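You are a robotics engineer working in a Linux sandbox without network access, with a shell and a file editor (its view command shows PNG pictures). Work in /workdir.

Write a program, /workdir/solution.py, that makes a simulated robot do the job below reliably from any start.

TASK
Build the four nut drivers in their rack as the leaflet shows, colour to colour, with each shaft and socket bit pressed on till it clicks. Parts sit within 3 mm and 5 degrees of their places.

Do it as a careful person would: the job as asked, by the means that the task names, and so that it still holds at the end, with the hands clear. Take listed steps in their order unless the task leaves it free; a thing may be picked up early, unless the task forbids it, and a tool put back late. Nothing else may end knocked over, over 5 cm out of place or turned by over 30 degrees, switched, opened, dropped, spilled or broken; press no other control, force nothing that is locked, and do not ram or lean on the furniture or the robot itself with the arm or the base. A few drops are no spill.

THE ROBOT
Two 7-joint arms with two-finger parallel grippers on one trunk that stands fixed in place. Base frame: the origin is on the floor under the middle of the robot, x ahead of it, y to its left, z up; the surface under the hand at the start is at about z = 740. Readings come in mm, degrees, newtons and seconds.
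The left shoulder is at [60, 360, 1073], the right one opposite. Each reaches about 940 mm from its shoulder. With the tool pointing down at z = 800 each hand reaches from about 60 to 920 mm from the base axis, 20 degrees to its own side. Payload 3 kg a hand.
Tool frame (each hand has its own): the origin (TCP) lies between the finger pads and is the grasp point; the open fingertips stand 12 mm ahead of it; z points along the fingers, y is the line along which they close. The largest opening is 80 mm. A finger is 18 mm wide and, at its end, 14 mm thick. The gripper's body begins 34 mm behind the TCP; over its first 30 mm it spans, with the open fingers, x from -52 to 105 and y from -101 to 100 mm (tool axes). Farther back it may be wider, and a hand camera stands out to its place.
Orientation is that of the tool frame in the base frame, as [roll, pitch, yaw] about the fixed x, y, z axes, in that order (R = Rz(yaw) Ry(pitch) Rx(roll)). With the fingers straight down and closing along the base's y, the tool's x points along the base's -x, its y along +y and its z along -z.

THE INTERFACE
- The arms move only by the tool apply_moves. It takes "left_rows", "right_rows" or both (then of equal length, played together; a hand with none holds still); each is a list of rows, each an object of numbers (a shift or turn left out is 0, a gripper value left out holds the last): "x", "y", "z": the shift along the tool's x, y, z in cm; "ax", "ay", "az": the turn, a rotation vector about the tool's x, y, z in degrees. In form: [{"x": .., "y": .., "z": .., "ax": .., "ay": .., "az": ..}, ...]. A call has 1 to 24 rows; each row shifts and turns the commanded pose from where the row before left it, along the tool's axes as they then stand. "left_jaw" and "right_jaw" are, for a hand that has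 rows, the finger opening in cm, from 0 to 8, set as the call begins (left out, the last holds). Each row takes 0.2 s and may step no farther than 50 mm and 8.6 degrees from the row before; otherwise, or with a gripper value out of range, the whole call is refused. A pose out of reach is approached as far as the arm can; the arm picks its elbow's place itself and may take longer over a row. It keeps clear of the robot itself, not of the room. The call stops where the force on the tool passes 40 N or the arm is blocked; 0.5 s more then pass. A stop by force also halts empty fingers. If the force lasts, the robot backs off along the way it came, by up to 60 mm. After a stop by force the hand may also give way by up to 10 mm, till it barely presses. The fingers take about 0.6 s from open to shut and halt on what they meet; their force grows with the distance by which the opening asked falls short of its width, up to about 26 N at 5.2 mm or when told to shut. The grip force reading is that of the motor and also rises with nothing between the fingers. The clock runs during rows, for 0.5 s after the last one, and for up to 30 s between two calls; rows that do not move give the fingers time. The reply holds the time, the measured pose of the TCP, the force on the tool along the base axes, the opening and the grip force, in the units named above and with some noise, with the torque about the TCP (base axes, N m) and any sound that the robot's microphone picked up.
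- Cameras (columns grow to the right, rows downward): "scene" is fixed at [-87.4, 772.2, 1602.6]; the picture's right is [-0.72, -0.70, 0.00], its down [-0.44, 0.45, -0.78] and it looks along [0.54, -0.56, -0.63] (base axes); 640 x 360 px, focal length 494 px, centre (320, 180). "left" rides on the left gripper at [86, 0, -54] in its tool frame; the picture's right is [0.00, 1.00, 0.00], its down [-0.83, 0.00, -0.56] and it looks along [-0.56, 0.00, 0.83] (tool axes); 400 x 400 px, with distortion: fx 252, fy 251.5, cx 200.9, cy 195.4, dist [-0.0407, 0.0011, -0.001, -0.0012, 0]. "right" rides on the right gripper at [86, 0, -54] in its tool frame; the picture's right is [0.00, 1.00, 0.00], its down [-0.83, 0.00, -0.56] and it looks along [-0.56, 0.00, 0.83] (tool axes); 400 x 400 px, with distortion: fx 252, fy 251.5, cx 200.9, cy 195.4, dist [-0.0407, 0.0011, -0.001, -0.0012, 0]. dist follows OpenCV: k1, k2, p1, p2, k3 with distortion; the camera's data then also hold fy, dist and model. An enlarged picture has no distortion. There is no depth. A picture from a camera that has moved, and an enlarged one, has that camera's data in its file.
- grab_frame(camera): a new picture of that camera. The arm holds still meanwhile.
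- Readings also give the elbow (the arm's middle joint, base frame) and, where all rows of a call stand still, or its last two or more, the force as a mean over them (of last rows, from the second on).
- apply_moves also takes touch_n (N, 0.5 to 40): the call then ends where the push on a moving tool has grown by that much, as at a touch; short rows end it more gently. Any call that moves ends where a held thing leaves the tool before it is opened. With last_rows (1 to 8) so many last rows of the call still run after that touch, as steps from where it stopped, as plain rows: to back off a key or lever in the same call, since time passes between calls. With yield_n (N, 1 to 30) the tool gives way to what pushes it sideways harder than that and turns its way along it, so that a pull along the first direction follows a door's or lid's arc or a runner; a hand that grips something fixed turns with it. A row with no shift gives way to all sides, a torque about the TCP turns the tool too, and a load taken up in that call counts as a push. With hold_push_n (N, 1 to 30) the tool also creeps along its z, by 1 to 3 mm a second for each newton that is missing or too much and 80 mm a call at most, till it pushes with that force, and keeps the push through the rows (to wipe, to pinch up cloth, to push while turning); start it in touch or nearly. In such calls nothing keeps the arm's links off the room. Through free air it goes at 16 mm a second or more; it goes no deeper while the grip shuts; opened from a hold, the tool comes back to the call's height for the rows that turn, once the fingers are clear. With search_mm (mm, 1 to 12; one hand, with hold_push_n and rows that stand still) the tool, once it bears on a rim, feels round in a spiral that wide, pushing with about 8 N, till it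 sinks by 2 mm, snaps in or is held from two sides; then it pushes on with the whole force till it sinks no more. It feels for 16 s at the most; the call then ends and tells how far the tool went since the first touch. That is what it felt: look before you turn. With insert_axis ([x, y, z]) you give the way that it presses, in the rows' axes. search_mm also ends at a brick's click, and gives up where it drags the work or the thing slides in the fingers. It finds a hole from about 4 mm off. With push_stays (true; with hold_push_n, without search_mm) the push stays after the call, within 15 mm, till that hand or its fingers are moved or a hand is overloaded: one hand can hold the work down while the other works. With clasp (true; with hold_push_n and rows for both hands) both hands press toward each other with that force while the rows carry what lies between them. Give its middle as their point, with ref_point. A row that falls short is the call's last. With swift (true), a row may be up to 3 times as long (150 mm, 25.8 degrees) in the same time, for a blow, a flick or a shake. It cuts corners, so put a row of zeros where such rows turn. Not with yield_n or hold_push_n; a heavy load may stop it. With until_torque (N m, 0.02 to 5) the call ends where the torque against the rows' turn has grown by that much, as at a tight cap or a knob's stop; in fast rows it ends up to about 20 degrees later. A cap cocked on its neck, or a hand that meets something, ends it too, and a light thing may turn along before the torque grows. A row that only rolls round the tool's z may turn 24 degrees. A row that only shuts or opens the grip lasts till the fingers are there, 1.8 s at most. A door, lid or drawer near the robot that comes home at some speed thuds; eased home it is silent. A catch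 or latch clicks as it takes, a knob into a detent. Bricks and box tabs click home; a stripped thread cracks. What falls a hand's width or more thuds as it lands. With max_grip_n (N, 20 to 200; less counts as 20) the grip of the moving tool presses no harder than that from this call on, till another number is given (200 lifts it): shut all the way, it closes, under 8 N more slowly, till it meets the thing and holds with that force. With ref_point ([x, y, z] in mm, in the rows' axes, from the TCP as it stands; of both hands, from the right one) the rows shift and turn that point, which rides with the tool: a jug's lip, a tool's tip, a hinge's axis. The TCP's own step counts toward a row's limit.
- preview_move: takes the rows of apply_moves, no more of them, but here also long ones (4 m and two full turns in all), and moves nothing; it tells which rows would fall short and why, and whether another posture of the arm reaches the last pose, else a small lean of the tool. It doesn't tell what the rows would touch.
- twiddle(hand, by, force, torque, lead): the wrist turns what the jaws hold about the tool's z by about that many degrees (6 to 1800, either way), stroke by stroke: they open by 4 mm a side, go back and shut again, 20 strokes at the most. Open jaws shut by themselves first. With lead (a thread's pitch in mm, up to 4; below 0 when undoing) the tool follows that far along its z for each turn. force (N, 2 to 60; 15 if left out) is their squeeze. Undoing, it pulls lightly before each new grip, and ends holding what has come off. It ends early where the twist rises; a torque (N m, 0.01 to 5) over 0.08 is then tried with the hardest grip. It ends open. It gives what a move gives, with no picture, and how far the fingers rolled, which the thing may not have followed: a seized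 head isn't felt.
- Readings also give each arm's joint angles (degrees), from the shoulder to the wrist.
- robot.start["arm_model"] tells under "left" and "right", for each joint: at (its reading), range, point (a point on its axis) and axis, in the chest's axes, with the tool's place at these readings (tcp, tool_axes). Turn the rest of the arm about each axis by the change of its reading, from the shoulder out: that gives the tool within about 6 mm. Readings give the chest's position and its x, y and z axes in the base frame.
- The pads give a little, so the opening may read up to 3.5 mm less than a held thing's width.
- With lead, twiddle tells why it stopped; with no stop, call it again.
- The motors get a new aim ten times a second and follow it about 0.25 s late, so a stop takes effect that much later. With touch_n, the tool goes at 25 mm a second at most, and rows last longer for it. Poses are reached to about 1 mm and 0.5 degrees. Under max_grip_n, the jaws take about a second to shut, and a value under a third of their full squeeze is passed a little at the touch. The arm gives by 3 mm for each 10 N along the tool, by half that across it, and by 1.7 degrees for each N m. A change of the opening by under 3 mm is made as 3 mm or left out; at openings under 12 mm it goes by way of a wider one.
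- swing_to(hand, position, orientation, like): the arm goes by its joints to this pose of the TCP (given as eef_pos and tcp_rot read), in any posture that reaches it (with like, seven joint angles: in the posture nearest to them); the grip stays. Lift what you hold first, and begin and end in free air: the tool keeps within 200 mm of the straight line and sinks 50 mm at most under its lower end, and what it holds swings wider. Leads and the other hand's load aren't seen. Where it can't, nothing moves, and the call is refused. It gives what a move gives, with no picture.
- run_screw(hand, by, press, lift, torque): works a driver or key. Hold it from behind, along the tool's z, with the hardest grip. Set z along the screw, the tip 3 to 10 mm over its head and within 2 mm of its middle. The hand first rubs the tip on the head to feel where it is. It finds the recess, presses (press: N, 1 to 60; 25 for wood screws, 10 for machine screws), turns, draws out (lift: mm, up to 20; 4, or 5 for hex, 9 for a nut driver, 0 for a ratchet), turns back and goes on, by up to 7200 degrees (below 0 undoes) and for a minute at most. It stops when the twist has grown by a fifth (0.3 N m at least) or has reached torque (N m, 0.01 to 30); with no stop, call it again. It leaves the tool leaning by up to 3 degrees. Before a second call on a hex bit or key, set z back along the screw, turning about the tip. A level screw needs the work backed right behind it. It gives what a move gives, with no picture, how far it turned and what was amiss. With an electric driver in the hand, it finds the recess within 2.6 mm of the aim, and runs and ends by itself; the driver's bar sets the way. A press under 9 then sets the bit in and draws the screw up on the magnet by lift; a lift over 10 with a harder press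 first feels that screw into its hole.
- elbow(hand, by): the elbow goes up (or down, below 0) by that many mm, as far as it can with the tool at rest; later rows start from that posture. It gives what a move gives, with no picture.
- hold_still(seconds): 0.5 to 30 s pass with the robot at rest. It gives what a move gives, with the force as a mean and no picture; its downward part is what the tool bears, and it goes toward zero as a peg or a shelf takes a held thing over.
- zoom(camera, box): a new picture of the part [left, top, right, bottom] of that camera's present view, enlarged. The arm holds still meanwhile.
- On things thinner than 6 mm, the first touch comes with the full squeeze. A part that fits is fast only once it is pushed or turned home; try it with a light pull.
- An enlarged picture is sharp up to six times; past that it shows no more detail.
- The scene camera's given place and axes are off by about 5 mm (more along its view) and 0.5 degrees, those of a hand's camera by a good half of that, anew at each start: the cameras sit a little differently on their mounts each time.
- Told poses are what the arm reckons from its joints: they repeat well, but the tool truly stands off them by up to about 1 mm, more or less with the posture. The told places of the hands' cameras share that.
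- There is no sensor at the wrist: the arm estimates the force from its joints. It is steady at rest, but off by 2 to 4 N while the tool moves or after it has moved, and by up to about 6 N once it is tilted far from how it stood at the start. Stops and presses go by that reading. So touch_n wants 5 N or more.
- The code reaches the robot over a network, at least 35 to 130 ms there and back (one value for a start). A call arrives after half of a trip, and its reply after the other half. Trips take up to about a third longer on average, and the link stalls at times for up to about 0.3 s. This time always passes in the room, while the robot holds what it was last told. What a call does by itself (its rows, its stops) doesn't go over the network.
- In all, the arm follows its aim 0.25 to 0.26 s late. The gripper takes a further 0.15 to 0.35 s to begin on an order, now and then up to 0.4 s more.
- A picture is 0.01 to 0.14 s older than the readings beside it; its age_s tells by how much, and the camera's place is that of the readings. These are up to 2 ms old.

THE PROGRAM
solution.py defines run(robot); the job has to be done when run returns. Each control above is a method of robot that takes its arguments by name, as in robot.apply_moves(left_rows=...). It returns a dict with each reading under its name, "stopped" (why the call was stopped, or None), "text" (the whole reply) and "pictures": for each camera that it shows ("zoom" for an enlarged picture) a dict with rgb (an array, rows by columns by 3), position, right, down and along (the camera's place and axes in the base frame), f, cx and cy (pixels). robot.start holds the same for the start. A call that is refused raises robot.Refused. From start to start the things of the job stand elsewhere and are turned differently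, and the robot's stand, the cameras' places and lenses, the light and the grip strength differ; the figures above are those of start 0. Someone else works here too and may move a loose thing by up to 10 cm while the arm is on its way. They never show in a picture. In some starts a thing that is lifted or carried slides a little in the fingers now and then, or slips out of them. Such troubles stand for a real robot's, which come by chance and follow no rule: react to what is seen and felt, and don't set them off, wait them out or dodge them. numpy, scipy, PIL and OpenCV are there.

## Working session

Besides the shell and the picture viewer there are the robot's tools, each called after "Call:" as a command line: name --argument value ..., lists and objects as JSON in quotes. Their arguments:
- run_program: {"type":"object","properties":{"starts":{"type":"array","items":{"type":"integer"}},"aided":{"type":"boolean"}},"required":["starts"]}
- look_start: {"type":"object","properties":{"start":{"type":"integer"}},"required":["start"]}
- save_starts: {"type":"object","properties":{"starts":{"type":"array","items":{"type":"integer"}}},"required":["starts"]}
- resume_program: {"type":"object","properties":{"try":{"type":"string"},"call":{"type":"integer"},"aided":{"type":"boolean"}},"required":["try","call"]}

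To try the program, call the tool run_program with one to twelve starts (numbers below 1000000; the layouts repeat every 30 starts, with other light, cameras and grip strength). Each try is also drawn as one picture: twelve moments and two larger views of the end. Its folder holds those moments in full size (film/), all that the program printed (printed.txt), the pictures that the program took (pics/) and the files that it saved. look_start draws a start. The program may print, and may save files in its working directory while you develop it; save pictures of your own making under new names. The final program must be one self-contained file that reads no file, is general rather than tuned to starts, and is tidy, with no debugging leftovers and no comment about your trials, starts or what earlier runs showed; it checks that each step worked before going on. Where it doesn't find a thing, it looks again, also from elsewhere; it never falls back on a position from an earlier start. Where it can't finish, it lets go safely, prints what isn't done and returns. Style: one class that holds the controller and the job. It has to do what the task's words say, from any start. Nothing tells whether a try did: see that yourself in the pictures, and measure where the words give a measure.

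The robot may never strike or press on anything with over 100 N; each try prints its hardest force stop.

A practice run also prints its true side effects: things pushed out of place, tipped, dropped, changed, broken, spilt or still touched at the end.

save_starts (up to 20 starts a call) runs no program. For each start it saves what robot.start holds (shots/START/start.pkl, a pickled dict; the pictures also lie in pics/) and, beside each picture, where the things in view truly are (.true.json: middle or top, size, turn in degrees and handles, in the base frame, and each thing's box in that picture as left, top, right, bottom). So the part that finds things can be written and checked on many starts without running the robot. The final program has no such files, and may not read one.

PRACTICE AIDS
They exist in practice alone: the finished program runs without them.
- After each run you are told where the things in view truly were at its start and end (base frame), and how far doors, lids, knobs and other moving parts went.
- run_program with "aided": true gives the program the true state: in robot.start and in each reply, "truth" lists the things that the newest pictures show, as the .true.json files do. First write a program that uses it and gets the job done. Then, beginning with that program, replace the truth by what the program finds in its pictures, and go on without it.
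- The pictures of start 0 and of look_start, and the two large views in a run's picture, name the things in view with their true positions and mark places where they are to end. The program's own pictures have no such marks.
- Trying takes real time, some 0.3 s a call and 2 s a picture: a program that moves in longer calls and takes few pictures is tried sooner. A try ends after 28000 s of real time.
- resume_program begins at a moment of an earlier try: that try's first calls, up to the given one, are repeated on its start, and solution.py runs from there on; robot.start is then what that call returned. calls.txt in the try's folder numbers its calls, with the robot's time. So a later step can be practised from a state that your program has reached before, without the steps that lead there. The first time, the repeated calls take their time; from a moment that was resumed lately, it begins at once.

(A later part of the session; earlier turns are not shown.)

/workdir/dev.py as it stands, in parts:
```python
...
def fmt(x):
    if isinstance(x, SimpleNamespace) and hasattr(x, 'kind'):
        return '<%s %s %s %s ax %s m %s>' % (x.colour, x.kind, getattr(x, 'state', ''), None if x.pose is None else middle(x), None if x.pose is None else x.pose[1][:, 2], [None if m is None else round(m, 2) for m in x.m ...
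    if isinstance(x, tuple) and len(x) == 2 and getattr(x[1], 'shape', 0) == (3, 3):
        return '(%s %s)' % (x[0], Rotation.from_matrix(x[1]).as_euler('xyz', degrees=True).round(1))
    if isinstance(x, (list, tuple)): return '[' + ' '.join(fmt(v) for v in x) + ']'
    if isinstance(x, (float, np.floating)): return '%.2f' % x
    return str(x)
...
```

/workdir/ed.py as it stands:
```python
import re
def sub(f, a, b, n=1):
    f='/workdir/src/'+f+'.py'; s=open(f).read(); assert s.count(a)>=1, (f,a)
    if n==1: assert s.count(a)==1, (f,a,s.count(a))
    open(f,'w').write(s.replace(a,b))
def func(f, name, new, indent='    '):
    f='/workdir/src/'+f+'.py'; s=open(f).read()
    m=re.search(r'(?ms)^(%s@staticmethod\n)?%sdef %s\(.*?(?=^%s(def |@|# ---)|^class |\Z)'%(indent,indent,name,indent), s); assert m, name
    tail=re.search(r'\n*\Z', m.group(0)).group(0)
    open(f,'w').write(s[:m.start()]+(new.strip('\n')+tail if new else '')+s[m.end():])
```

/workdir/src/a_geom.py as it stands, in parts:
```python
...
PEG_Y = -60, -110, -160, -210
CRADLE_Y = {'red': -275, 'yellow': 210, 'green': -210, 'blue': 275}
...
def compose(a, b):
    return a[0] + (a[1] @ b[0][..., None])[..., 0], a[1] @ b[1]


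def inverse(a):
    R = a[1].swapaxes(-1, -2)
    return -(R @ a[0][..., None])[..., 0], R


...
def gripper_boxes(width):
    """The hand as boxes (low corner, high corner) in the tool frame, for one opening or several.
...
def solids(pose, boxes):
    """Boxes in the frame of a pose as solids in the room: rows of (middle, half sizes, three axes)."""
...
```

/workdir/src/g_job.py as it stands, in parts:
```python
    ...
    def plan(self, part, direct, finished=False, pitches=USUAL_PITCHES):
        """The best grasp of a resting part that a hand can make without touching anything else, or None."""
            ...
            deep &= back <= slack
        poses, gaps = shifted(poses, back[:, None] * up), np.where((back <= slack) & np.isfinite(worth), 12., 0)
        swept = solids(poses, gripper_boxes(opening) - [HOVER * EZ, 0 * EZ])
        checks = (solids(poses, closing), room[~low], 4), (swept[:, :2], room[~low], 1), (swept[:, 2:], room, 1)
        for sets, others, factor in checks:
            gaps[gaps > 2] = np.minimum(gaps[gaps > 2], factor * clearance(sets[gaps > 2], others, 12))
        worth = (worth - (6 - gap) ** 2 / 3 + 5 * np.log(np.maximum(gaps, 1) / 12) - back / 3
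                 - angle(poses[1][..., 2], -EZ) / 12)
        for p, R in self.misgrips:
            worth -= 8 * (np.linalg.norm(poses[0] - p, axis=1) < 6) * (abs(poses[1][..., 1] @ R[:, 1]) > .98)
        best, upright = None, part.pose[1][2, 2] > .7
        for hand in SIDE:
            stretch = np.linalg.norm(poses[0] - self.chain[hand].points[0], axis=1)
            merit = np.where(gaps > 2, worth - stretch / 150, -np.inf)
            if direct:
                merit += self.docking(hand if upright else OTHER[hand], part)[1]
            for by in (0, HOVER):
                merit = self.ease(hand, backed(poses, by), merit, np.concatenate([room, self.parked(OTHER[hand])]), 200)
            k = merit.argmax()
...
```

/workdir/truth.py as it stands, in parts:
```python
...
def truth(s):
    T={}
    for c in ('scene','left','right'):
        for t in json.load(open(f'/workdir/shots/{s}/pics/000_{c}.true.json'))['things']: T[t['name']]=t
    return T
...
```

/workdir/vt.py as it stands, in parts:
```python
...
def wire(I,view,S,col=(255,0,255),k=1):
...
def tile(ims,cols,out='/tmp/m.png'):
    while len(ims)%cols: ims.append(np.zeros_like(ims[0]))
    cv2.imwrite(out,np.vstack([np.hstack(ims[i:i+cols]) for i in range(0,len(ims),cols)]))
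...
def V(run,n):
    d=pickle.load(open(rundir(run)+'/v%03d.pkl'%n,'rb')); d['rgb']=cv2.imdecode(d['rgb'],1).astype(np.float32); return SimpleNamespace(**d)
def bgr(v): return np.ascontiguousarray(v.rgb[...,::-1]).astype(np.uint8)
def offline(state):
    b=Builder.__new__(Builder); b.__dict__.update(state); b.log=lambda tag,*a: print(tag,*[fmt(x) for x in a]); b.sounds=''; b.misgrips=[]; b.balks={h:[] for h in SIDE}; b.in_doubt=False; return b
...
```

View /tmp/m.png

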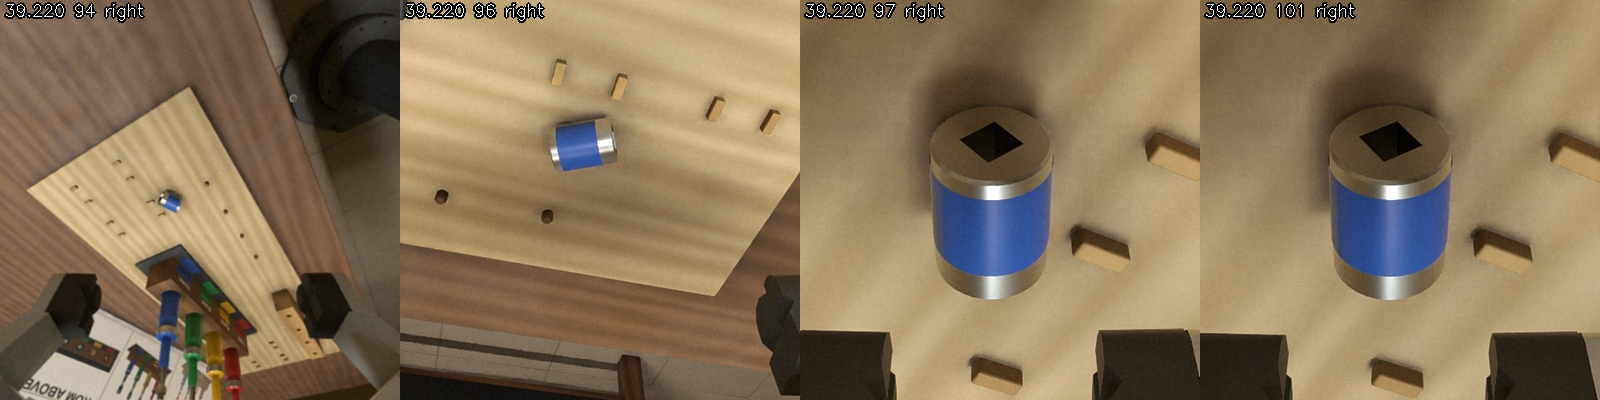

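```bash
cd /workdir && cat > /tmp/w.py <<'E'
import sys; sys.argv=['vt.py']
from vt import *
ims=[]
for n in (94,96,97):
    v=V('39.220',n); b=offline(v.world)
    print(b.board, b.rack[0])
    for k,t in v.truth.items():
        if 'board' in k or 'rack' in k: print(t)
    I=cv2.resize(bgr(v),None,fx=1.5,fy=1.5,interpolation=cv2.INTER_CUBIC)
    pegs = [((-83, y - 3, 0), (-77, y + 3, 6)) for y in PEG_Y]
    ribs = [((x, y - 15, 0), (x + 11, y + 15, 9)) for y in CRADLE_Y.values() for x in (-7, 58)]
    wire(I,v,solids(b.board,pegs+ribs),k=1.5)
    if n==97:
        g=(np.array([516.4,-224.2,762.6]),Rotation.from_euler('xyz',[180,0,117.6],degrees=True).as_matrix())
        wire(I,v,solids(g,gripper_boxes(23.2))[:2],col=(0,255,0),k=1.5)
    ims.append(I)
tile(ims,3)
print(gripper_boxes(23.2))
E
PYTHONPATH=. python /tmp/w.py
```

```text
Traceback (most recent call last):
  File "/tmp/w.py", line 2, in <module>
    from vt import *
  File "/workdir/vt.py", line 3, in <module>
    exec(''.join(open(_f).read() for _f in sorted(glob.glob('/workdir/src/*.py')))+open('/workdir/dev.py').read())
    ~~~~^^^^^^^^^^^^^^^^^^^^^^^^^^^^^^^^^^^^^^^^^^^^^^^^^^^^^^^^^^^^^^^^^^^^^^^^^^^^^^^^^^^^^^^^^^^^^^^^^^^^^^^^^^
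  File "<string>", line 9, in <module>
ModuleNotFoundError: No module named 'cv2'
```

View /tmp/m.png

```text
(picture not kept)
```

```bash
cd /workdir && PYTHONPATH=.:$PYTHONPATH python /tmp/w.py
```

```text
(array([550.52, -20.68, 749.  ]), array([[ 1.  , -0.01,  0.  ],
       [ 0.01,  1.  ,  0.  ],
       [ 0.  ,  0.  ,  1.  ]])) [594.99 -17.99 749.  ]
{'name': 'driver rack', 'centre': [595.0, -20.0, 772.0], 'size': [280.0, 84.0, 46.0], 'yaw': -90.0, 'tilt': 0, 'foot_top_z': [749.0, 795.0]}
{'name': 'driver board', 'centre': [550.0, -20.0, 762.0], 'size': [630.0, 240.0, 44.0], 'yaw': -90.0, 'tilt': 0, 'foot_top_z': [740.0, 784.0]}
(array([550.52, -20.68, 749.  ]), array([[ 1.  , -0.01,  0.  ],
       [ 0.01,  1.  ,  0.  ],
       [ 0.  ,  0.  ,  1.  ]])) [594.99 -17.99 749.  ]
{'name': 'driver rack', 'centre': [595.0, -20.0, 772.0], 'size': [280.0, 84.0, 46.0], 'yaw': -90.0, 'tilt': 0, 'foot_top_z': [749.0, 795.0]}
{'name': 'driver board', 'centre': [550.0, -20.0, 762.0], 'size': [630.0, 240.0, 44.0], 'yaw': -90.0, 'tilt': 0, 'foot_top_z': [740.0, 784.0]}
(array([550.52, -20.68, 749.  ]), array([[ 1.  , -0.01,  0.  ],
       [ 0.01,  1.  ,  0.  ],
       [ 0.  ,  0.  ,  1.  ]])) [594.99 -17.99 749.  ]
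{'name': 'driver rack', 'centre': [595.0, -20.0, 772.0], 'size': [280.0, 84.0, 46.0], 'yaw': -90.0, 'tilt': 0, 'foot_top_z': [749.0, 795.0]}
{'name': 'driver board', 'centre': [550.0, -20.0, 762.0], 'size': [630.0, 240.0, 44.0], 'yaw': -90.0, 'tilt': 0, 'foot_top_z': [740.0, 784.0]}
[[[  -9.    11.6   -5. ]
  [   9.    25.6   12. ]]

 [[  -9.   -25.6   -5. ]
  [   9.   -11.6   12. ]]

 [[ -10.    18.6  -16. ]
  [  10.    32.6   -5. ]]

 [[ -10.   -32.6  -16. ]
  [  10.   -18.6   -5. ]]

 [[ -10.5   18.6  -34. ]
  [  10.5   38.6  -16. ]]

 [[ -10.5  -38.6  -34. ]
  [  10.5  -18.6  -16. ]]

 [[ -20.  -101.   -60. ]
  [  20.   101.   -34. ]]

 [[ -31.  -101.  -108. ]
  [  31.   101.   -60. ]]

 [[ -52.   -16.   -83. ]
  [ -20.    16.   -47. ]]

 [[  74.   -14.   -84. ]
  [ 108.    14.   -52. ]]

 [[  30.   -14.  -100. ]
  [  84.    14.   -72. ]]

 [[ -43.   -88.  -148. ]
  [  43.    43.  -108. ]]

 [[ -43.   -43.  -260. ]
  [  43.    43.  -148. ]]]
```

View /tmp/m.png

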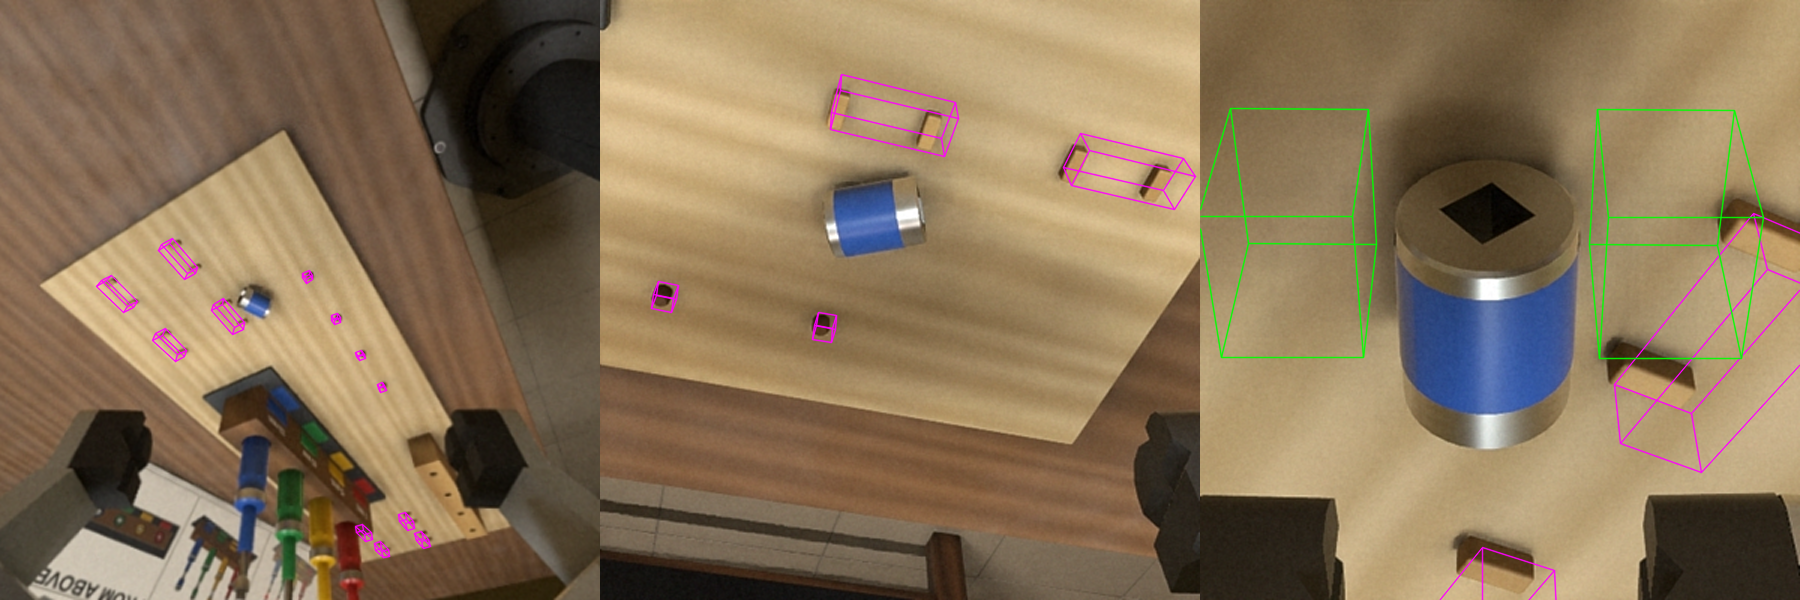

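```bash
cd /workdir && python sm.py 39 | cut -c1-260
```

```text
== 039_start210 All four nut drivers are built in their rack.
 t 1025.2 cpu 95.579476109
#303 gs build it slipped out of the fingers; #329 gs put down; #525 gb put down
== 039_start214 All four nut drivers are built in their rack.
 t 1125.6 cpu 108.846780026
#160 gh build it slipped out of the fingers; #416 yb no way; #416 yb build the left hand has no clear way; #453 gb build it slipped out of the fingers; #524 rb put down; #544 rb build it slipped out of the fingers; #622 bb put down
== 039_start215 All four nut drivers are built in their rack.
 t 906.8 cpu 78.785677714
#394 yb build it slipped out of the fingers
== 039_start216 All four nut drivers are built in their rack.
 t 1020.8 cpu 113.903328754
#62 rb put down; #477 gb put down; #597 bb put down
== 039_start217 All four nut drivers are built in their rack.
 t 918.8 cpu 92.816117063
#533 bb put down
== 039_start218 All four nut drivers are built in their rack.
 t 1306.2 cpu 185.55314193
#61 rb put down; #87 bh build it does not show between the fingers; #96 bh put down; #195 yh touched; #358 gs build it slipped out of the fingers; #367 gs build no hand gets at it+; #461 gs put down; #479 gs build it slipped out of the fingers; #503 gs put dow
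== 039_start219 All four nut drivers are built in their rack.
 t 963.3 cpu 113.00401868
#498 rb put down; #568 bb put down
== 039_start220 All four nut drivers are built in their rack.
 t 1028.1 cpu 84.445648239
#520 bb build it is not where it was; #536 bb touched+; #539 bb build the fingers met something; #560 bb touched+; #563 bb build the fingers met something; #583 bb touched+; #586 bb build the fingers met something; #606 bb touched+; #609 bb build the fingers m
== 039_start222 All four nut drivers are built in their rack.
 t 1009.2 cpu 119.212360798
#58 rb put down; #469 gb put down; #594 bb put down
== 039_start229 Not in place: the yellow bit.
yb:unseen t 2075.2 cpu 157.987898927
#64 bb put down; #174 gh build it slipped out of the fingers; #264 rh touched+; #267 rh build the fingers met something; #284 rh touched; #451 yb build it is not where it was; #652 yb search it is nowhere to be seen; #728 yb identify there is no place to look 
== 039_start234 All four nut drivers are built in their rack.
 t 992.5 cpu 92.308254635
#441 gb put down; #478 gb build it slipped out of the fingers; #584 bb build it slipped out of the fingers
== 039_start237 All four nut drivers are built in their rack.
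 t 1147.5 cpu 149.881493706
#62 gb put down; #80 bh build it slipped out of the fingers; #88 bh shove; #130 bh build it does not show between the fingers; #138 bh put down; #585 rb put down; #658 bb put down
```

```bash
cd /workdir && sed -n 236,345p src/g_job.py
```

```text
        start, walls = shifted(touch, -12 * along), room[tops(room) > floor + 2]
        body = part.pose[0], frame(part.pose[1][:, 2], EZ)
        core = rods(*ends(part), .7 * part.shape[1, 1])
        gaps = np.where(clearance(solids(shifted(touch, 5 * along), gripper_boxes(0)[:2]), core) < -1, 12., 0)
        before = min(0, clearance(solids(body, bounds(part.shape))[None], walls)[0])
        stages = [share * push for share in np.linspace(0, 1, 7)]
        for stage in stages:
            gaps[clearance(solids(shifted(body, stage), bounds(part.shape)), walls) < before - 1.5] = 0
        for poses in [backed(start, by) for by in (HOVER, 20, 0)] + [shifted(touch, stage) for stage in stages]:
            clear = gaps > 1.5
            gaps[clear] = np.minimum(gaps[clear], clearance(solids(some(poses, clear), gripper_boxes(0)), room, 12))
        free = clearance(solids(shifted(body, push), bounds(part.shape)), walls, 35)
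        merit = free - stroke / 15 - (abs(pitch) + abs(veer) + abs(aside)) / 6
        merit[(gaps <= 1.5) | (to_local(self.board, centre + push)[:, 0] < -165)] = -np.inf
        options = []
        for hand in SIDE:
            worth = merit
            for poses in (backed(start, HOVER), shifted(touch, push)):
                worth = self.ease(hand, poses, worth, np.concatenate([room, self.parked(OTHER[hand])]), 200)
            options.append((worth.max(), hand, worth.argmax()))
        worth, hand, k = max(options)
        return (hand, some(touch, k), along[k], push[k]) if np.isfinite(worth) else None

    def shove(self, part):
        """Pushes a part that cannot be gripped into the open, with shut fingers."""
        plan, before = abs(part.pose[1][2, 2]) < .5 and self.plan_shove(part), middle(part)
        if not plan:
            part.state, part.refusals = 'unseen', part.refusals + 1
            self.mistrust(before)
            raise Setback('no hand gets at it')
        hand, touch, along, push = plan
        self.log('shove', part, plan)
        self.park(OTHER[hand])
        self.travel(hand, backed(shifted(touch, -12 * along), HOVER))
        self.confirm(part, hand)
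        if np.linalg.norm(middle(part) - before) < 6:
            touch = shifted(touch, middle(part) - before)
            self.jaws(hand, 0)
            self.settle(hand, backed(shifted(touch, -12 * along), 30))
            self.reach_for(hand, shifted(touch, -12 * along))
            part.pose, part.state = shifted(part.pose, push), 'unseen'
            self.drive(hand, touch, shifted(touch, push), step=4, touch_n=10)
            self.say(hand, 'shoved')
            self.move(hand, shifted(self.aim[hand], -5 * unit(push)))
            self.draw_back(hand, HOVER)

    # ------------------------------------------------------------ from hand to hand

    def meeting(self, giver, opening):
        """The best poses for a hand to hold out its part to the other: low, near, and back from the table's edges."""
        part, grip = self.held[giver].part, self.held[giver].grip
        x, y, z, heading, pitch = grid(range(-130, 71, 50), range(-360, 361, 60), (135, 160, 190, 230, 270, 310),
                                       (90, 70, 50), (88, 75, 60))
        R = turn(EZ, -SIDE[giver] * heading) @ turn(EY, -pitch) @ DOWN
        poses = to_world(self.board, np.column_stack([x, y, z])), R
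        goal = self.seat(part) if part.kind == 'handle' else self.porch(part)
        detour = sum(np.linalg.norm((poses[0] - end)[:, :2], axis=1) for end in (self.pose(giver)[0], goal))
        ahead, beside, _ = to_local(self.rack, poses[0]).T
        over_rack = (ahead > np.where(abs(beside) < 170, -70, -20)) * (part.kind != 'handle')
        liking = -(z + np.maximum(0, -x) + np.maximum(0, y - 120)) / 25 - detour / 100 - 5 * over_rack
        room, merits = np.concatenate([self.ground(), self.things()]), []
        for side in (1, -1):
            take = SIZES[part.kind].top_grip * EZ, frame(-EZ, side * np.cross(EZ, grip[1][1]))
            takes = compose(compose(poses, grip), take)
            gaps = np.minimum(clearance(self.hand_solids(giver, poses), room),
                              clearance(solids(takes, gripper_boxes(opening)), room))
            merit = liking - angle(takes[1][..., 2], -EZ) / 15 + gaps / 10
            merit = self.ease(giver, poses, np.where(gaps > 25, merit, -np.inf), room, 1200)
            merits.append(self.ease(OTHER[giver], takes, merit, room, 300))
        merit, result = np.max(merits, 0), np.full(len(x), -np.inf)
        for k in ranked(merit, 40):
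            way = merit[k] > result.max() and self.route(giver, some(poses, k))
            if way:
                corners = np.array([self.pose(giver)[0], way[0][0], way[1][0], poses[0][k]])
                higher, nearer = corners[:, 2].max() - corners[3, 2], corners[[0, 3], 0].min() - corners[:, 0].min()
                result[k] = merit[k] - (higher + nearer) / 25
        self.log('meeting', best_of(poses, result)[:1], result.max())
        return best_of(poses, result)

    def check_grip(self, hand):
        """Looks how far a held part has slid along its own axis; returns the view."""
        pose, hold = self.pose(hand), self.held[hand]
        part = hold.part
        part.pose = compose(pose, hold.grip)
        view, axis, merits = self.close_up(hand, ends(part), 22), part.pose[1][:, 2], {}
        for by in (-6, 0, 6) if part.kind == 'bit' else range(-24, 13, 6):
            guess = model(part.kind, part.colour, shifted(part.pose, by * axis), (pose[1], (1.5, .4, 1.5), (.3, 1, .3)))
            slide(guess, view, 3, self.standing(), axis)
            fit([guess], [view], self.standing())
            merits[quality(guess) + .08 * (by == 0)] = (middle(guess) - middle(part)) @ axis if by else 0
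        self.log('slid', part, merits[max(merits)], max(merits))
        part.pose = shifted(part.pose, merits[max(merits)] * axis)
        hold.grip = compose(inverse(pose), part.pose)
        return view

    def look_at_offer(self, giver):
        """Places a held part by both cameras, as the other hand has to reckon with it."""
        pose, hold = self.pose(giver), self.held[giver]
        part = hold.part
        views = [self.check_grip(giver), self.close_up(OTHER[giver], ends(part), 18)]
        told = views[1].eye
        align(views[1], part, 6, self.standing())
        part.doubt = pose[1], (2, .6, 2), (.5, 4, .5)
        fit([part], views, self.standing())
        self.log('offered', part, compose(inverse(pose), part.pose)[0] - hold.grip[0], compose(inverse(pose), part.pose)[1][:, 2], views[1].fitted_eye - told)
        if quality(part) < .25:
            raise self.lost_chance(giver, 'it does not show between the fingers')
        hold.grip = compose(inverse(pose), part.pose)
        part.pose = shifted(part.pose, told - views[1].fitted_eye)
```

```bash
cd /workdir && python sm.py 39.218 62 100 | cut -c1-290; echo; python sm.py 39.237 70 140 | cut -c1-290
```

```text
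#63 v25 t124 down: right [366.4 -101.0 766.9] [179.9 0.1 60.1] F [0.9 0.4 1.7] w 23.9 STOP5
#67 v26 t127 refit: <red bit loose [369.0 -97.8 755.0] ax [0.8 -0.5 0.] m [np.float64(0.9)]> ([355.5 -94.7 755.1] [-90. -0.3 -119.6]) TRUE [369.0, -98.0, 755.0] tilt 90 err [1.3 -0.5 0.0]
#67 v26 t127 refit: <red bit loose [368.9 -97.8 755.0] ax [0.8 -0.5 0.] m [np.float64(0.9)]> ([357.3 -95.7 755.1] [-90. -0.3 -119.6]) TRUE [369.0, -98.0, 755.0] tilt 90 err [1.2 -0.5 0.0]
#67 v26 t127 plan: <blue handle loose [473.8 205.1 761.8] ax [1. -0. 0.0] m [np.float64(0.9)]> left True -1.2 ([487.8 205.1 764.1] [180. 1. 180.]) 38.0 55.0 [55. -0. 2.] TRUE [480.0, 205.0, 762.0] tilt 90 err [-1.1 0.1 -0.0]
#73 v27 t144 refit: <blue handle loose [475.9 205.4 761.5] ax [1. 0. -0.] m [np.float64(0.8)]> ([432.8 205.1 761.1] [-0. -89. 180.]) TRUE [480.0, 205.0, 762.0] tilt 90 err [0.9 0.5 -0.4]
#73 v27 t144 refit: <blue handle loose [475.9 205.5 761.6] ax [1. 0. -0.] m [np.float64(0.8)]> ([434.8 205.1 761.1] [-0. -89. 180.]) TRUE [480.0, 205.0, 762.0] tilt 90 err [0.9 0.5 -0.4]
#76 v27 t149 grip: left [489.7 205.7 763.3] [-179.9 0.0 179.9] F [-0.4 -1.6 1.6] w 24.7
#78 v27 t151 meeting: [([469.7 49.5 909.] [180. 75. 90.])] -7.1
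#86 v28 t164 slid: <blue handle held [469.8 51.4 895.2] ax [0. -0.2 0.9] m [np.float64(0.8)]> -12.2 0.2 TRUE [470.0, 39.0, 897.0] tilt 15 err [-0.1 11.1 3.0]
#87 v29 t164 offered: <blue handle held [468.7 52.5 883.4] ax [0. -0.2 0.9] m [np.float64(0.2), np.float64(0.0)]> [-0.5 -0.9 2.2] [-1. -0. -0.] [-2.4 1.0 -1.4] TRUE [470.0, 38.0, 897.0] tilt 15 err [-1.2 13.2 -8.7]
#87 v29 t164 SETBACK: build it does not show between the fingers
#96 v30 t181 slid: <blue handle held [359.7 215.9 792.1] ax [0.8 0.5 0.] m [np.float64(0.2), np.float64(0.0)]> 7.2 0.3 TRUE [374.0, 224.0, 780.0] tilt 90 err [-9.9 -5.5 12.1]
#96 v30 t181 put down: ([382.6 229.4 763.7] [180. 0.2 -149.6])
#98 v30 t184 down: left [382.6 229.0 775.2] [-180.0 0.3 -149.7] F [0.3 -0.5 1.9] w 24.5 STOP3

#73 v27 t132 refit: <blue handle loose [575.8 254.2 761.5] ax [1. 0. -0.] m [np.float64(0.8)]> ([534.7 253.4 761.3] [0.2 -89.3 179.9]) TRUE [580.0, 255.0, 762.0] tilt 90 err [0.8 -0.7 -0.4]
#73 v27 t132 refit: <blue handle loose [575.8 254.2 761.5] ax [1. 0. -0.] m [np.float64(0.8)]> ([534.2 253.4 761.3] [0.2 -89.3 179.9]) TRUE [580.0, 255.0, 762.0] tilt 90 err [0.8 -0.7 -0.4]
#77 v27 t137 grip: left [590.1 254.3 763.4] [180.0 -0.4 -179.8] F [-1.1 -0.8 1.0] w 25.0
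#79 v27 t139 meeting: [([570.9 100.4 909.] [180. 75. 90.])] -7.1
#80 v0 t142 STOPPED: swing_to stopped (left hand): the held thing left the tool; the commanded pose is now the measured one [-1.1, -1.9, 0.1] [0.0, 0.6, 0.8]
#80 v27 t142 swing (IK diff [-1. -0. 1. 4. -5. -8. 10.] late 2.0): left [587.1 231.9 824.1] [-169.1 -3.0 165.1] F [-1.1 -1.9 0.1] w 0.0 stopped (left hand): the held thing left the tool; the commanded pose
#80 v27 t142 swing (IK diff [3. -1. -2. 7. -25. -18. 47.] late 1.1): left [587.1 231.9 824.1] [-169.1 -3.0 165.1] F [-1.1 -1.9 0.1] w 0.0 stopped (left hand): the held thing left the tool; the commanded pose
#80 v27 t142 swing (IK diff [11. -1. -9. 1. -73. -32. 133.] late -1.0): left [587.1 231.9 824.1] [-169.1 -3.0 165.1] F [-1.1 -1.9 0.1] w 0.0 stopped (left hand): the held thing left the tool; the commanded pose
#80 v27 t142 SETBACK: build it slipped out of the fingers
#83 v28 t147 strays: <blue handle unseen [587.1 231.9 740.] ax [1. 0. 0.] m [np.float64(0.8)]> [[0.3 [565.4 210.5 757.]]] TRUE [571.0, 216.0, 762.0] tilt 90 err [21.1 15.9 -22.]
#88 v30 t152 identify: <blue handle [566.8 214.5 760.1] ax [1. -0.0 0.0] m [np.float64(0.8), np.float64(0.8)]> [[h 0.8] [h 0.8] [h 0.8] [h 0.8]] 2.0 TRUE [571.0, 216.0, 762.0] tilt 90 err [0.8 -1.5 -1.8]
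#88 v30 t152 found: <blue handle [566.5 214.7 762.] ax [1. -0.0 -0.] m [np.float64(0.8), np.float64(0.7)]> TRUE [571.0, 216.0, 762.0] tilt 90 err [0.5 -1.4 -0.]
#88 v30 t152 shove: <blue handle loose [566.5 214.7 762.] ax [1. -0.0 -0.] m [np.float64(0.8)]> [left ([511.7 223.4 764.0] [180. 6. 88.4]) [1. -0.0 -0.] [129.9 -3.5 0.]] TRUE [571.0, 216.0, 762.0] tilt 90 err [0.5 -1.4 -0.]
#92 v31 t162 refit: <blue handle loose [566.9 216.2 761.9] ax [1. -0.0 -0.] m [np.float64(0.7)]> ([525.5 215.8 762.] [-178.9 -90. -2.7]) TRUE [571.0, 216.0, 762.0] tilt 90 err [0.9 0.1 -0.0]
#92 v31 t162 refit: <blue handle loose [567.8 216.2 761.9] ax [1. -0.0 -0.] m [np.float64(0.7)]> ([529.0 215.7 762.] [-178.9 -90. -2.7]) TRUE [571.0, 216.0, 762.0] tilt 90 err [1.8 0.0 -0.0]
#97 v31 t176 shoved: left [641.7 221.5 764.4] [-180.0 6.0 88.2] F [-0.6 -1.7 -0.3] w 0.0
#104 v32 t182 strays: <blue handle unseen [697.7 212.6 761.9] ax [1. -0.0 -0.] m [np.float64(0.7)]> [[0.2 [697.5 208.7 757.]]] TRUE [702.0, 211.0, 758.0] tilt 97 err [0.7 1.4 3.9]
#108 v34 t189 identify: <blue handle [697.6 209.9 757.2] ax [0.9 -0.0 -0.1] m [np.float64(0.8), np.float64(0.8)]> [[h 0.8] [h 0.8] [h 0.8] [h 0.8]] 1.6 TRUE [702.0, 211.0, 758.0] tilt 97 err [0.6 -1.2 -1.3]
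#108 v34 t189 unclear: <blue handle [697.9 209.1 753.] ax [1. -0.0 -0.] m [np.float64(0.5), np.float64(0.4)]> TRUE [702.0, 211.0, 758.0] tilt 97 err [0.9 -1.8 -5.]
#110 v35 t195 identify: <blue handle [697.6 209.7 757.2] ax [0.9 -0.0 -0.1] m [np.float64(0.8), np.float64(0.8), np.float64(0.9)]> [[h 0.8] [h 0.8] [h 0.8] [h 0.8]] 1.2 TRUE [702.0, 211.0, 758.0] tilt 97 err [0.5 -1.5 -1.3]
#110 v35 t195 found: <blue handle [697.9 209.2 753.] ax [1. -0.0 -0.] m [np.float64(0.4), np.float64(0.4), np.float64(0.7)]> TRUE [702.0, 211.0, 758.0] tilt 97 err [0.9 -1.9 -5.]
#110 v35 t195 plan: <blue handle loose [697.9 209.2 753.] ax [1. -0.0 -0.] m [np.float64(0.7)]> left True 0.3 ([711.9 208.7 755.] [180. -0. 178.2]) 38.0 55.0 [55. 0. 2.] TRUE [702.0, 211.0, 758.0] tilt 97 err [0.9 -1.9 -5.]
#113 v36 t203 refit: <blue handle loose [699.2 209.5 752.8] ax [1. -0.0 -0.0] m [np.float64(0.8)]> ([656.9 210.4 753.0] [-179.7 -90. -2.1]) TRUE [702.0, 211.0, 758.0] tilt 97 err [2.2 -1.7 -5.1]
#113 v36 t203 refit: <blue handle loose [699.2 209.5 752.8] ax [1. -0.0 -0.0] m [np.float64(0.8)]> ([657.9 210.4 753.0] [-179.7 -90. -2.1]) TRUE [702.0, 211.0, 758.0] tilt 97 err [2.2 -1.7 -5.1]
#118 v36 t209 grip: left [713.9 209.0 754.5] [-180.0 -0.8 176.9] F [-1.0 -1.7 0.6] w 25.0
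#120 v36 t211 meeting: [([621.0 -19.4 939.] [180. 88. 90.])] -7.4
#129 v37 t226 slid: <blue handle held [621.0 -21.0 924.3] ax [0.0 -0.0 1.] m [np.float64(0.8)]> 0 0.1 TRUE [621.0, -43.0, 927.0] tilt 59 err [0.0 21.8 2.3]
#130 v38 t226 offered: <blue handle held [620.7 -21.5 924.7] ax [0.0 -0.0 1.] m [np.float64(0.0), np.float64(0.0)]> [-0.4 -0.2 0.8] [-1. -0. -0.0] [-1.1 4.9 -1.1] TRUE [621.0, -43.0, 927.0] tilt 59 err [-0.1 21.3 2.7]
#130 v38 t226 SETBACK: build it does not show between the fingers
#138 v39 t239 slid: <blue handle held [479.6 -27.7 795.6] ax [0.8 -0.5 -0.] m [np.float64(0.0), np.float64(0.0)]> 13.3 0.1 TRUE [476.0, -25.0, 783.0] tilt 58 err [7.9 -5.2 12.6]
#138 v39 t239 put down: ([491.3 -34.4 763.8] [180. -0.1 150.1])
#140 v39 t244 down: left [491.1 -34.4 764.7] [179.9 -0.2 149.9] F [-1.4 -0.7 1.8] w 24.6 STOP8
```

```bash
cd /workdir && export OMP_NUM_THREADS=1 && cat > /tmp/e.py <<'E'
from ed import *
sub('g_job', """        for p, R in self.misgrips:
            worth -= 8 * (np.linalg.norm(poses[0] - p, axis=1) < 6) * (abs(poses[1][..., 1] @ R[:, 1]) > .98)
""", """        # A grasp that has failed is liked less; after a second failure the part is rather laid out afresh.
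        failures = sum((np.linalg.norm(poses[0] - p, axis=1) < 6) * (abs(poses[1][..., 1] @ R[:, 1]) > .98)
                       for p, R in self.misgrips)
        worth = np.where(direct * failures > 1, -np.inf, worth - 8 * failures)
""")
E
PYTHONPATH=.:$PYTHONPATH python /tmp/e.py && cat > /tmp/w.py <<'E'
import sys; sys.argv=['vt.py']
from vt import *
v=V('39.220',101); b=offline(v.world)
part=b.parts['bit','blue']; part.state='loose'
g=(np.array([516.4,-224.2,762.6]),Rotation.from_euler('xyz',[180,0,117.6],degrees=True).as_matrix())
for n in range(4):
    b.misgrips=[g]*n
    for direct in (True,False):
        p=b.plan(part,direct)
        print(n,direct,p and (p.hand,round(p.merit,1),fmt(compose(part.pose,inverse(p.grip))),p.opening,p.height))
E
PYTHONPATH=.:$PYTHONPATH python /tmp/w.py
```

```text
0 True ('right', np.float64(-4.5), '([ 516.02 -224.29  762.6 ] [180.   -0.  117.2])', np.float64(23.1999818000182), np.float64(1.3))
0 False ('right', np.float64(-7.4), '([ 521.14 -234.25  762.6 ] [ 180.     0.  -152.8])', np.float64(37.0), np.float64(12.5))
1 True ('right', np.float64(-12.5), '([ 516.02 -224.29  762.6 ] [180.   -0.  117.2])', np.float64(23.1999818000182), np.float64(1.3))
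1 False ('right', np.float64(-7.4), '([ 521.14 -234.25  762.6 ] [ 180.     0.  -152.8])', np.float64(37.0), np.float64(12.5))
2 True None
2 False ('right', np.float64(-7.4), '([ 521.14 -234.25  762.6 ] [ 180.     0.  -152.8])', np.float64(37.0), np.float64(12.5))
3 True None
3 False ('right', np.float64(-7.4), '([ 521.14 -234.25  762.6 ] [ 180.     0.  -152.8])', np.float64(37.0), np.float64(12.5))
```

```bash
cd /workdir && python sm.py 39.229 240 300 | cut -c1-290; grep -l "hand on the other arm" runs/03[5-9]*/log.txt runs/03[5-9]*/printed.txt 2>/dev/null
```

```text
#242 v54 t363 refit: <red handle loose [525.8 -394.2 761.3] ax [1. 0.0 -0.0] m [np.float64(0.8)]> ([484.6 -394.4 761.7] [-178.9 -89.7 -0.9]) TRUE [530.0, -395.0, 762.0] tilt 90 err [0.8 0.8 -0.7]
#242 v54 t363 refit: <red handle loose [525.8 -394.2 761.3] ax [1. 0.0 -0.0] m [np.float64(0.8)]> ([484.6 -394.4 761.7] [-178.9 -89.7 -0.9]) TRUE [530.0, -395.0, 762.0] tilt 90 err [0.8 0.8 -0.7]
#249 v54 t371 grip: right [540.0 -393.5 762.6] [-179.9 -1.4 -179.7] F [-0.5 -0.5 1.2] w 24.8
#251 v54 t373 meeting: [([520.4 -297.7 884.] [-180. 75. -90.])] -6.6
#260 v55 t388 slid: <red handle held [520.2 -299.5 869.9] ax [-0. 0.2 0.9] m [np.float64(0.8)]> 0 0.5 TRUE [520.0, -299.0, 872.0] tilt 9 err [0.2 0.7 2.7]
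#261 v56 t388 offered: <red handle held [521.1 -296.7 867.9] ax [-0. 0.1 0.9] m [np.float64(0.6), np.float64(0.8)]> [0.9 -0.9 7.1] [-1. -0. -0.1] [0.3 3.4 1.4] TRUE [520.0, -299.0, 872.0] tilt 9 err [1.1 3.1 0.9]
#264 v56 t393 touched: left [521.8 -291.6 915.2] [-170.0 0.3 179.9] F [-0.1 -1.9 0.2] w 38.9 STOP9
#266 v56 t395 touched: left [521.9 -292.6 912.8] [-171.1 0.0 179.9] F [-1.5 1.6 -0.3] w 38.9 STOP6
#267 v56 t396 SETBACK: build the fingers met something
#272 v56 t404 meeting: [([520.4 -297.7 884.] [-180. 75. -90.])] -5.2
#277 v57 t412 slid: <red handle held [521.7 -296.7 867.6] ax [0. 0.1 0.9] m [np.float64(0.6), np.float64(0.8)]> 0 0.8 TRUE [521.0, -299.0, 872.0] tilt 9 err [0.7 3.0 0.6]
#278 v58 t412 offered: <red handle held [521.7 -296.4 867.1] ax [-0. 0.1 0.9] m [np.float64(0.7), np.float64(0.8)]> [0.4 -0.2 0.5] [-0.9 0. -0.1] [-0.0 3.0 1.0] TRUE [521.0, -299.0, 872.0] tilt 9 err [0.7 3.3 0.0]
#284 v58 t420 touched: left [522.4 -291.4 914.9] [-170.5 0.1 179.9] F [0.6 0.3 1.2] w 38.9 STOP9
#287 v58 t423 grip: left [520.9 -294.2 906.4] [-171.1 -0.1 179.9] F [-1.3 -2.4 0.7] w 24.8
#300 v58 t444 observer: ([451.8 -183.3 895.3] [179.9 35.9 -120.2]) 0
```

```bash
cd /workdir && export OMP_NUM_THREADS=1 && python final.py && cp final/solution.py solution.py && cp solution.py old/final_041.py && cp -r src old/src_041 && diff old/final_038.py solution.py; python -m pyflakes solution.py 2>&1 | head; awk 'length>120' solution.py | wc -l
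```

```text
unused top {'run'}
unused methods ['__init__']
self attrs unknown set()
stored never read set()
long [] lines 1933
1374,1375c1374,1377
<         for p, R in self.misgrips:
<             worth -= 8 * (np.linalg.norm(poses[0] - p, axis=1) < 6) * (abs(poses[1][..., 1] @ R[:, 1]) > .98)
---
>         # A grasp that has failed is liked less; after a second failure the part is rather laid out afresh.
>         failures = sum((np.linalg.norm(poses[0] - p, axis=1) < 6) * (abs(poses[1][..., 1] @ R[:, 1]) > .98)
>                        for p, R in self.misgrips)
>         worth = np.where(direct * failures > 1, -np.inf, worth - 8 * failures)
python3.13: No module named pyflakes
0
```

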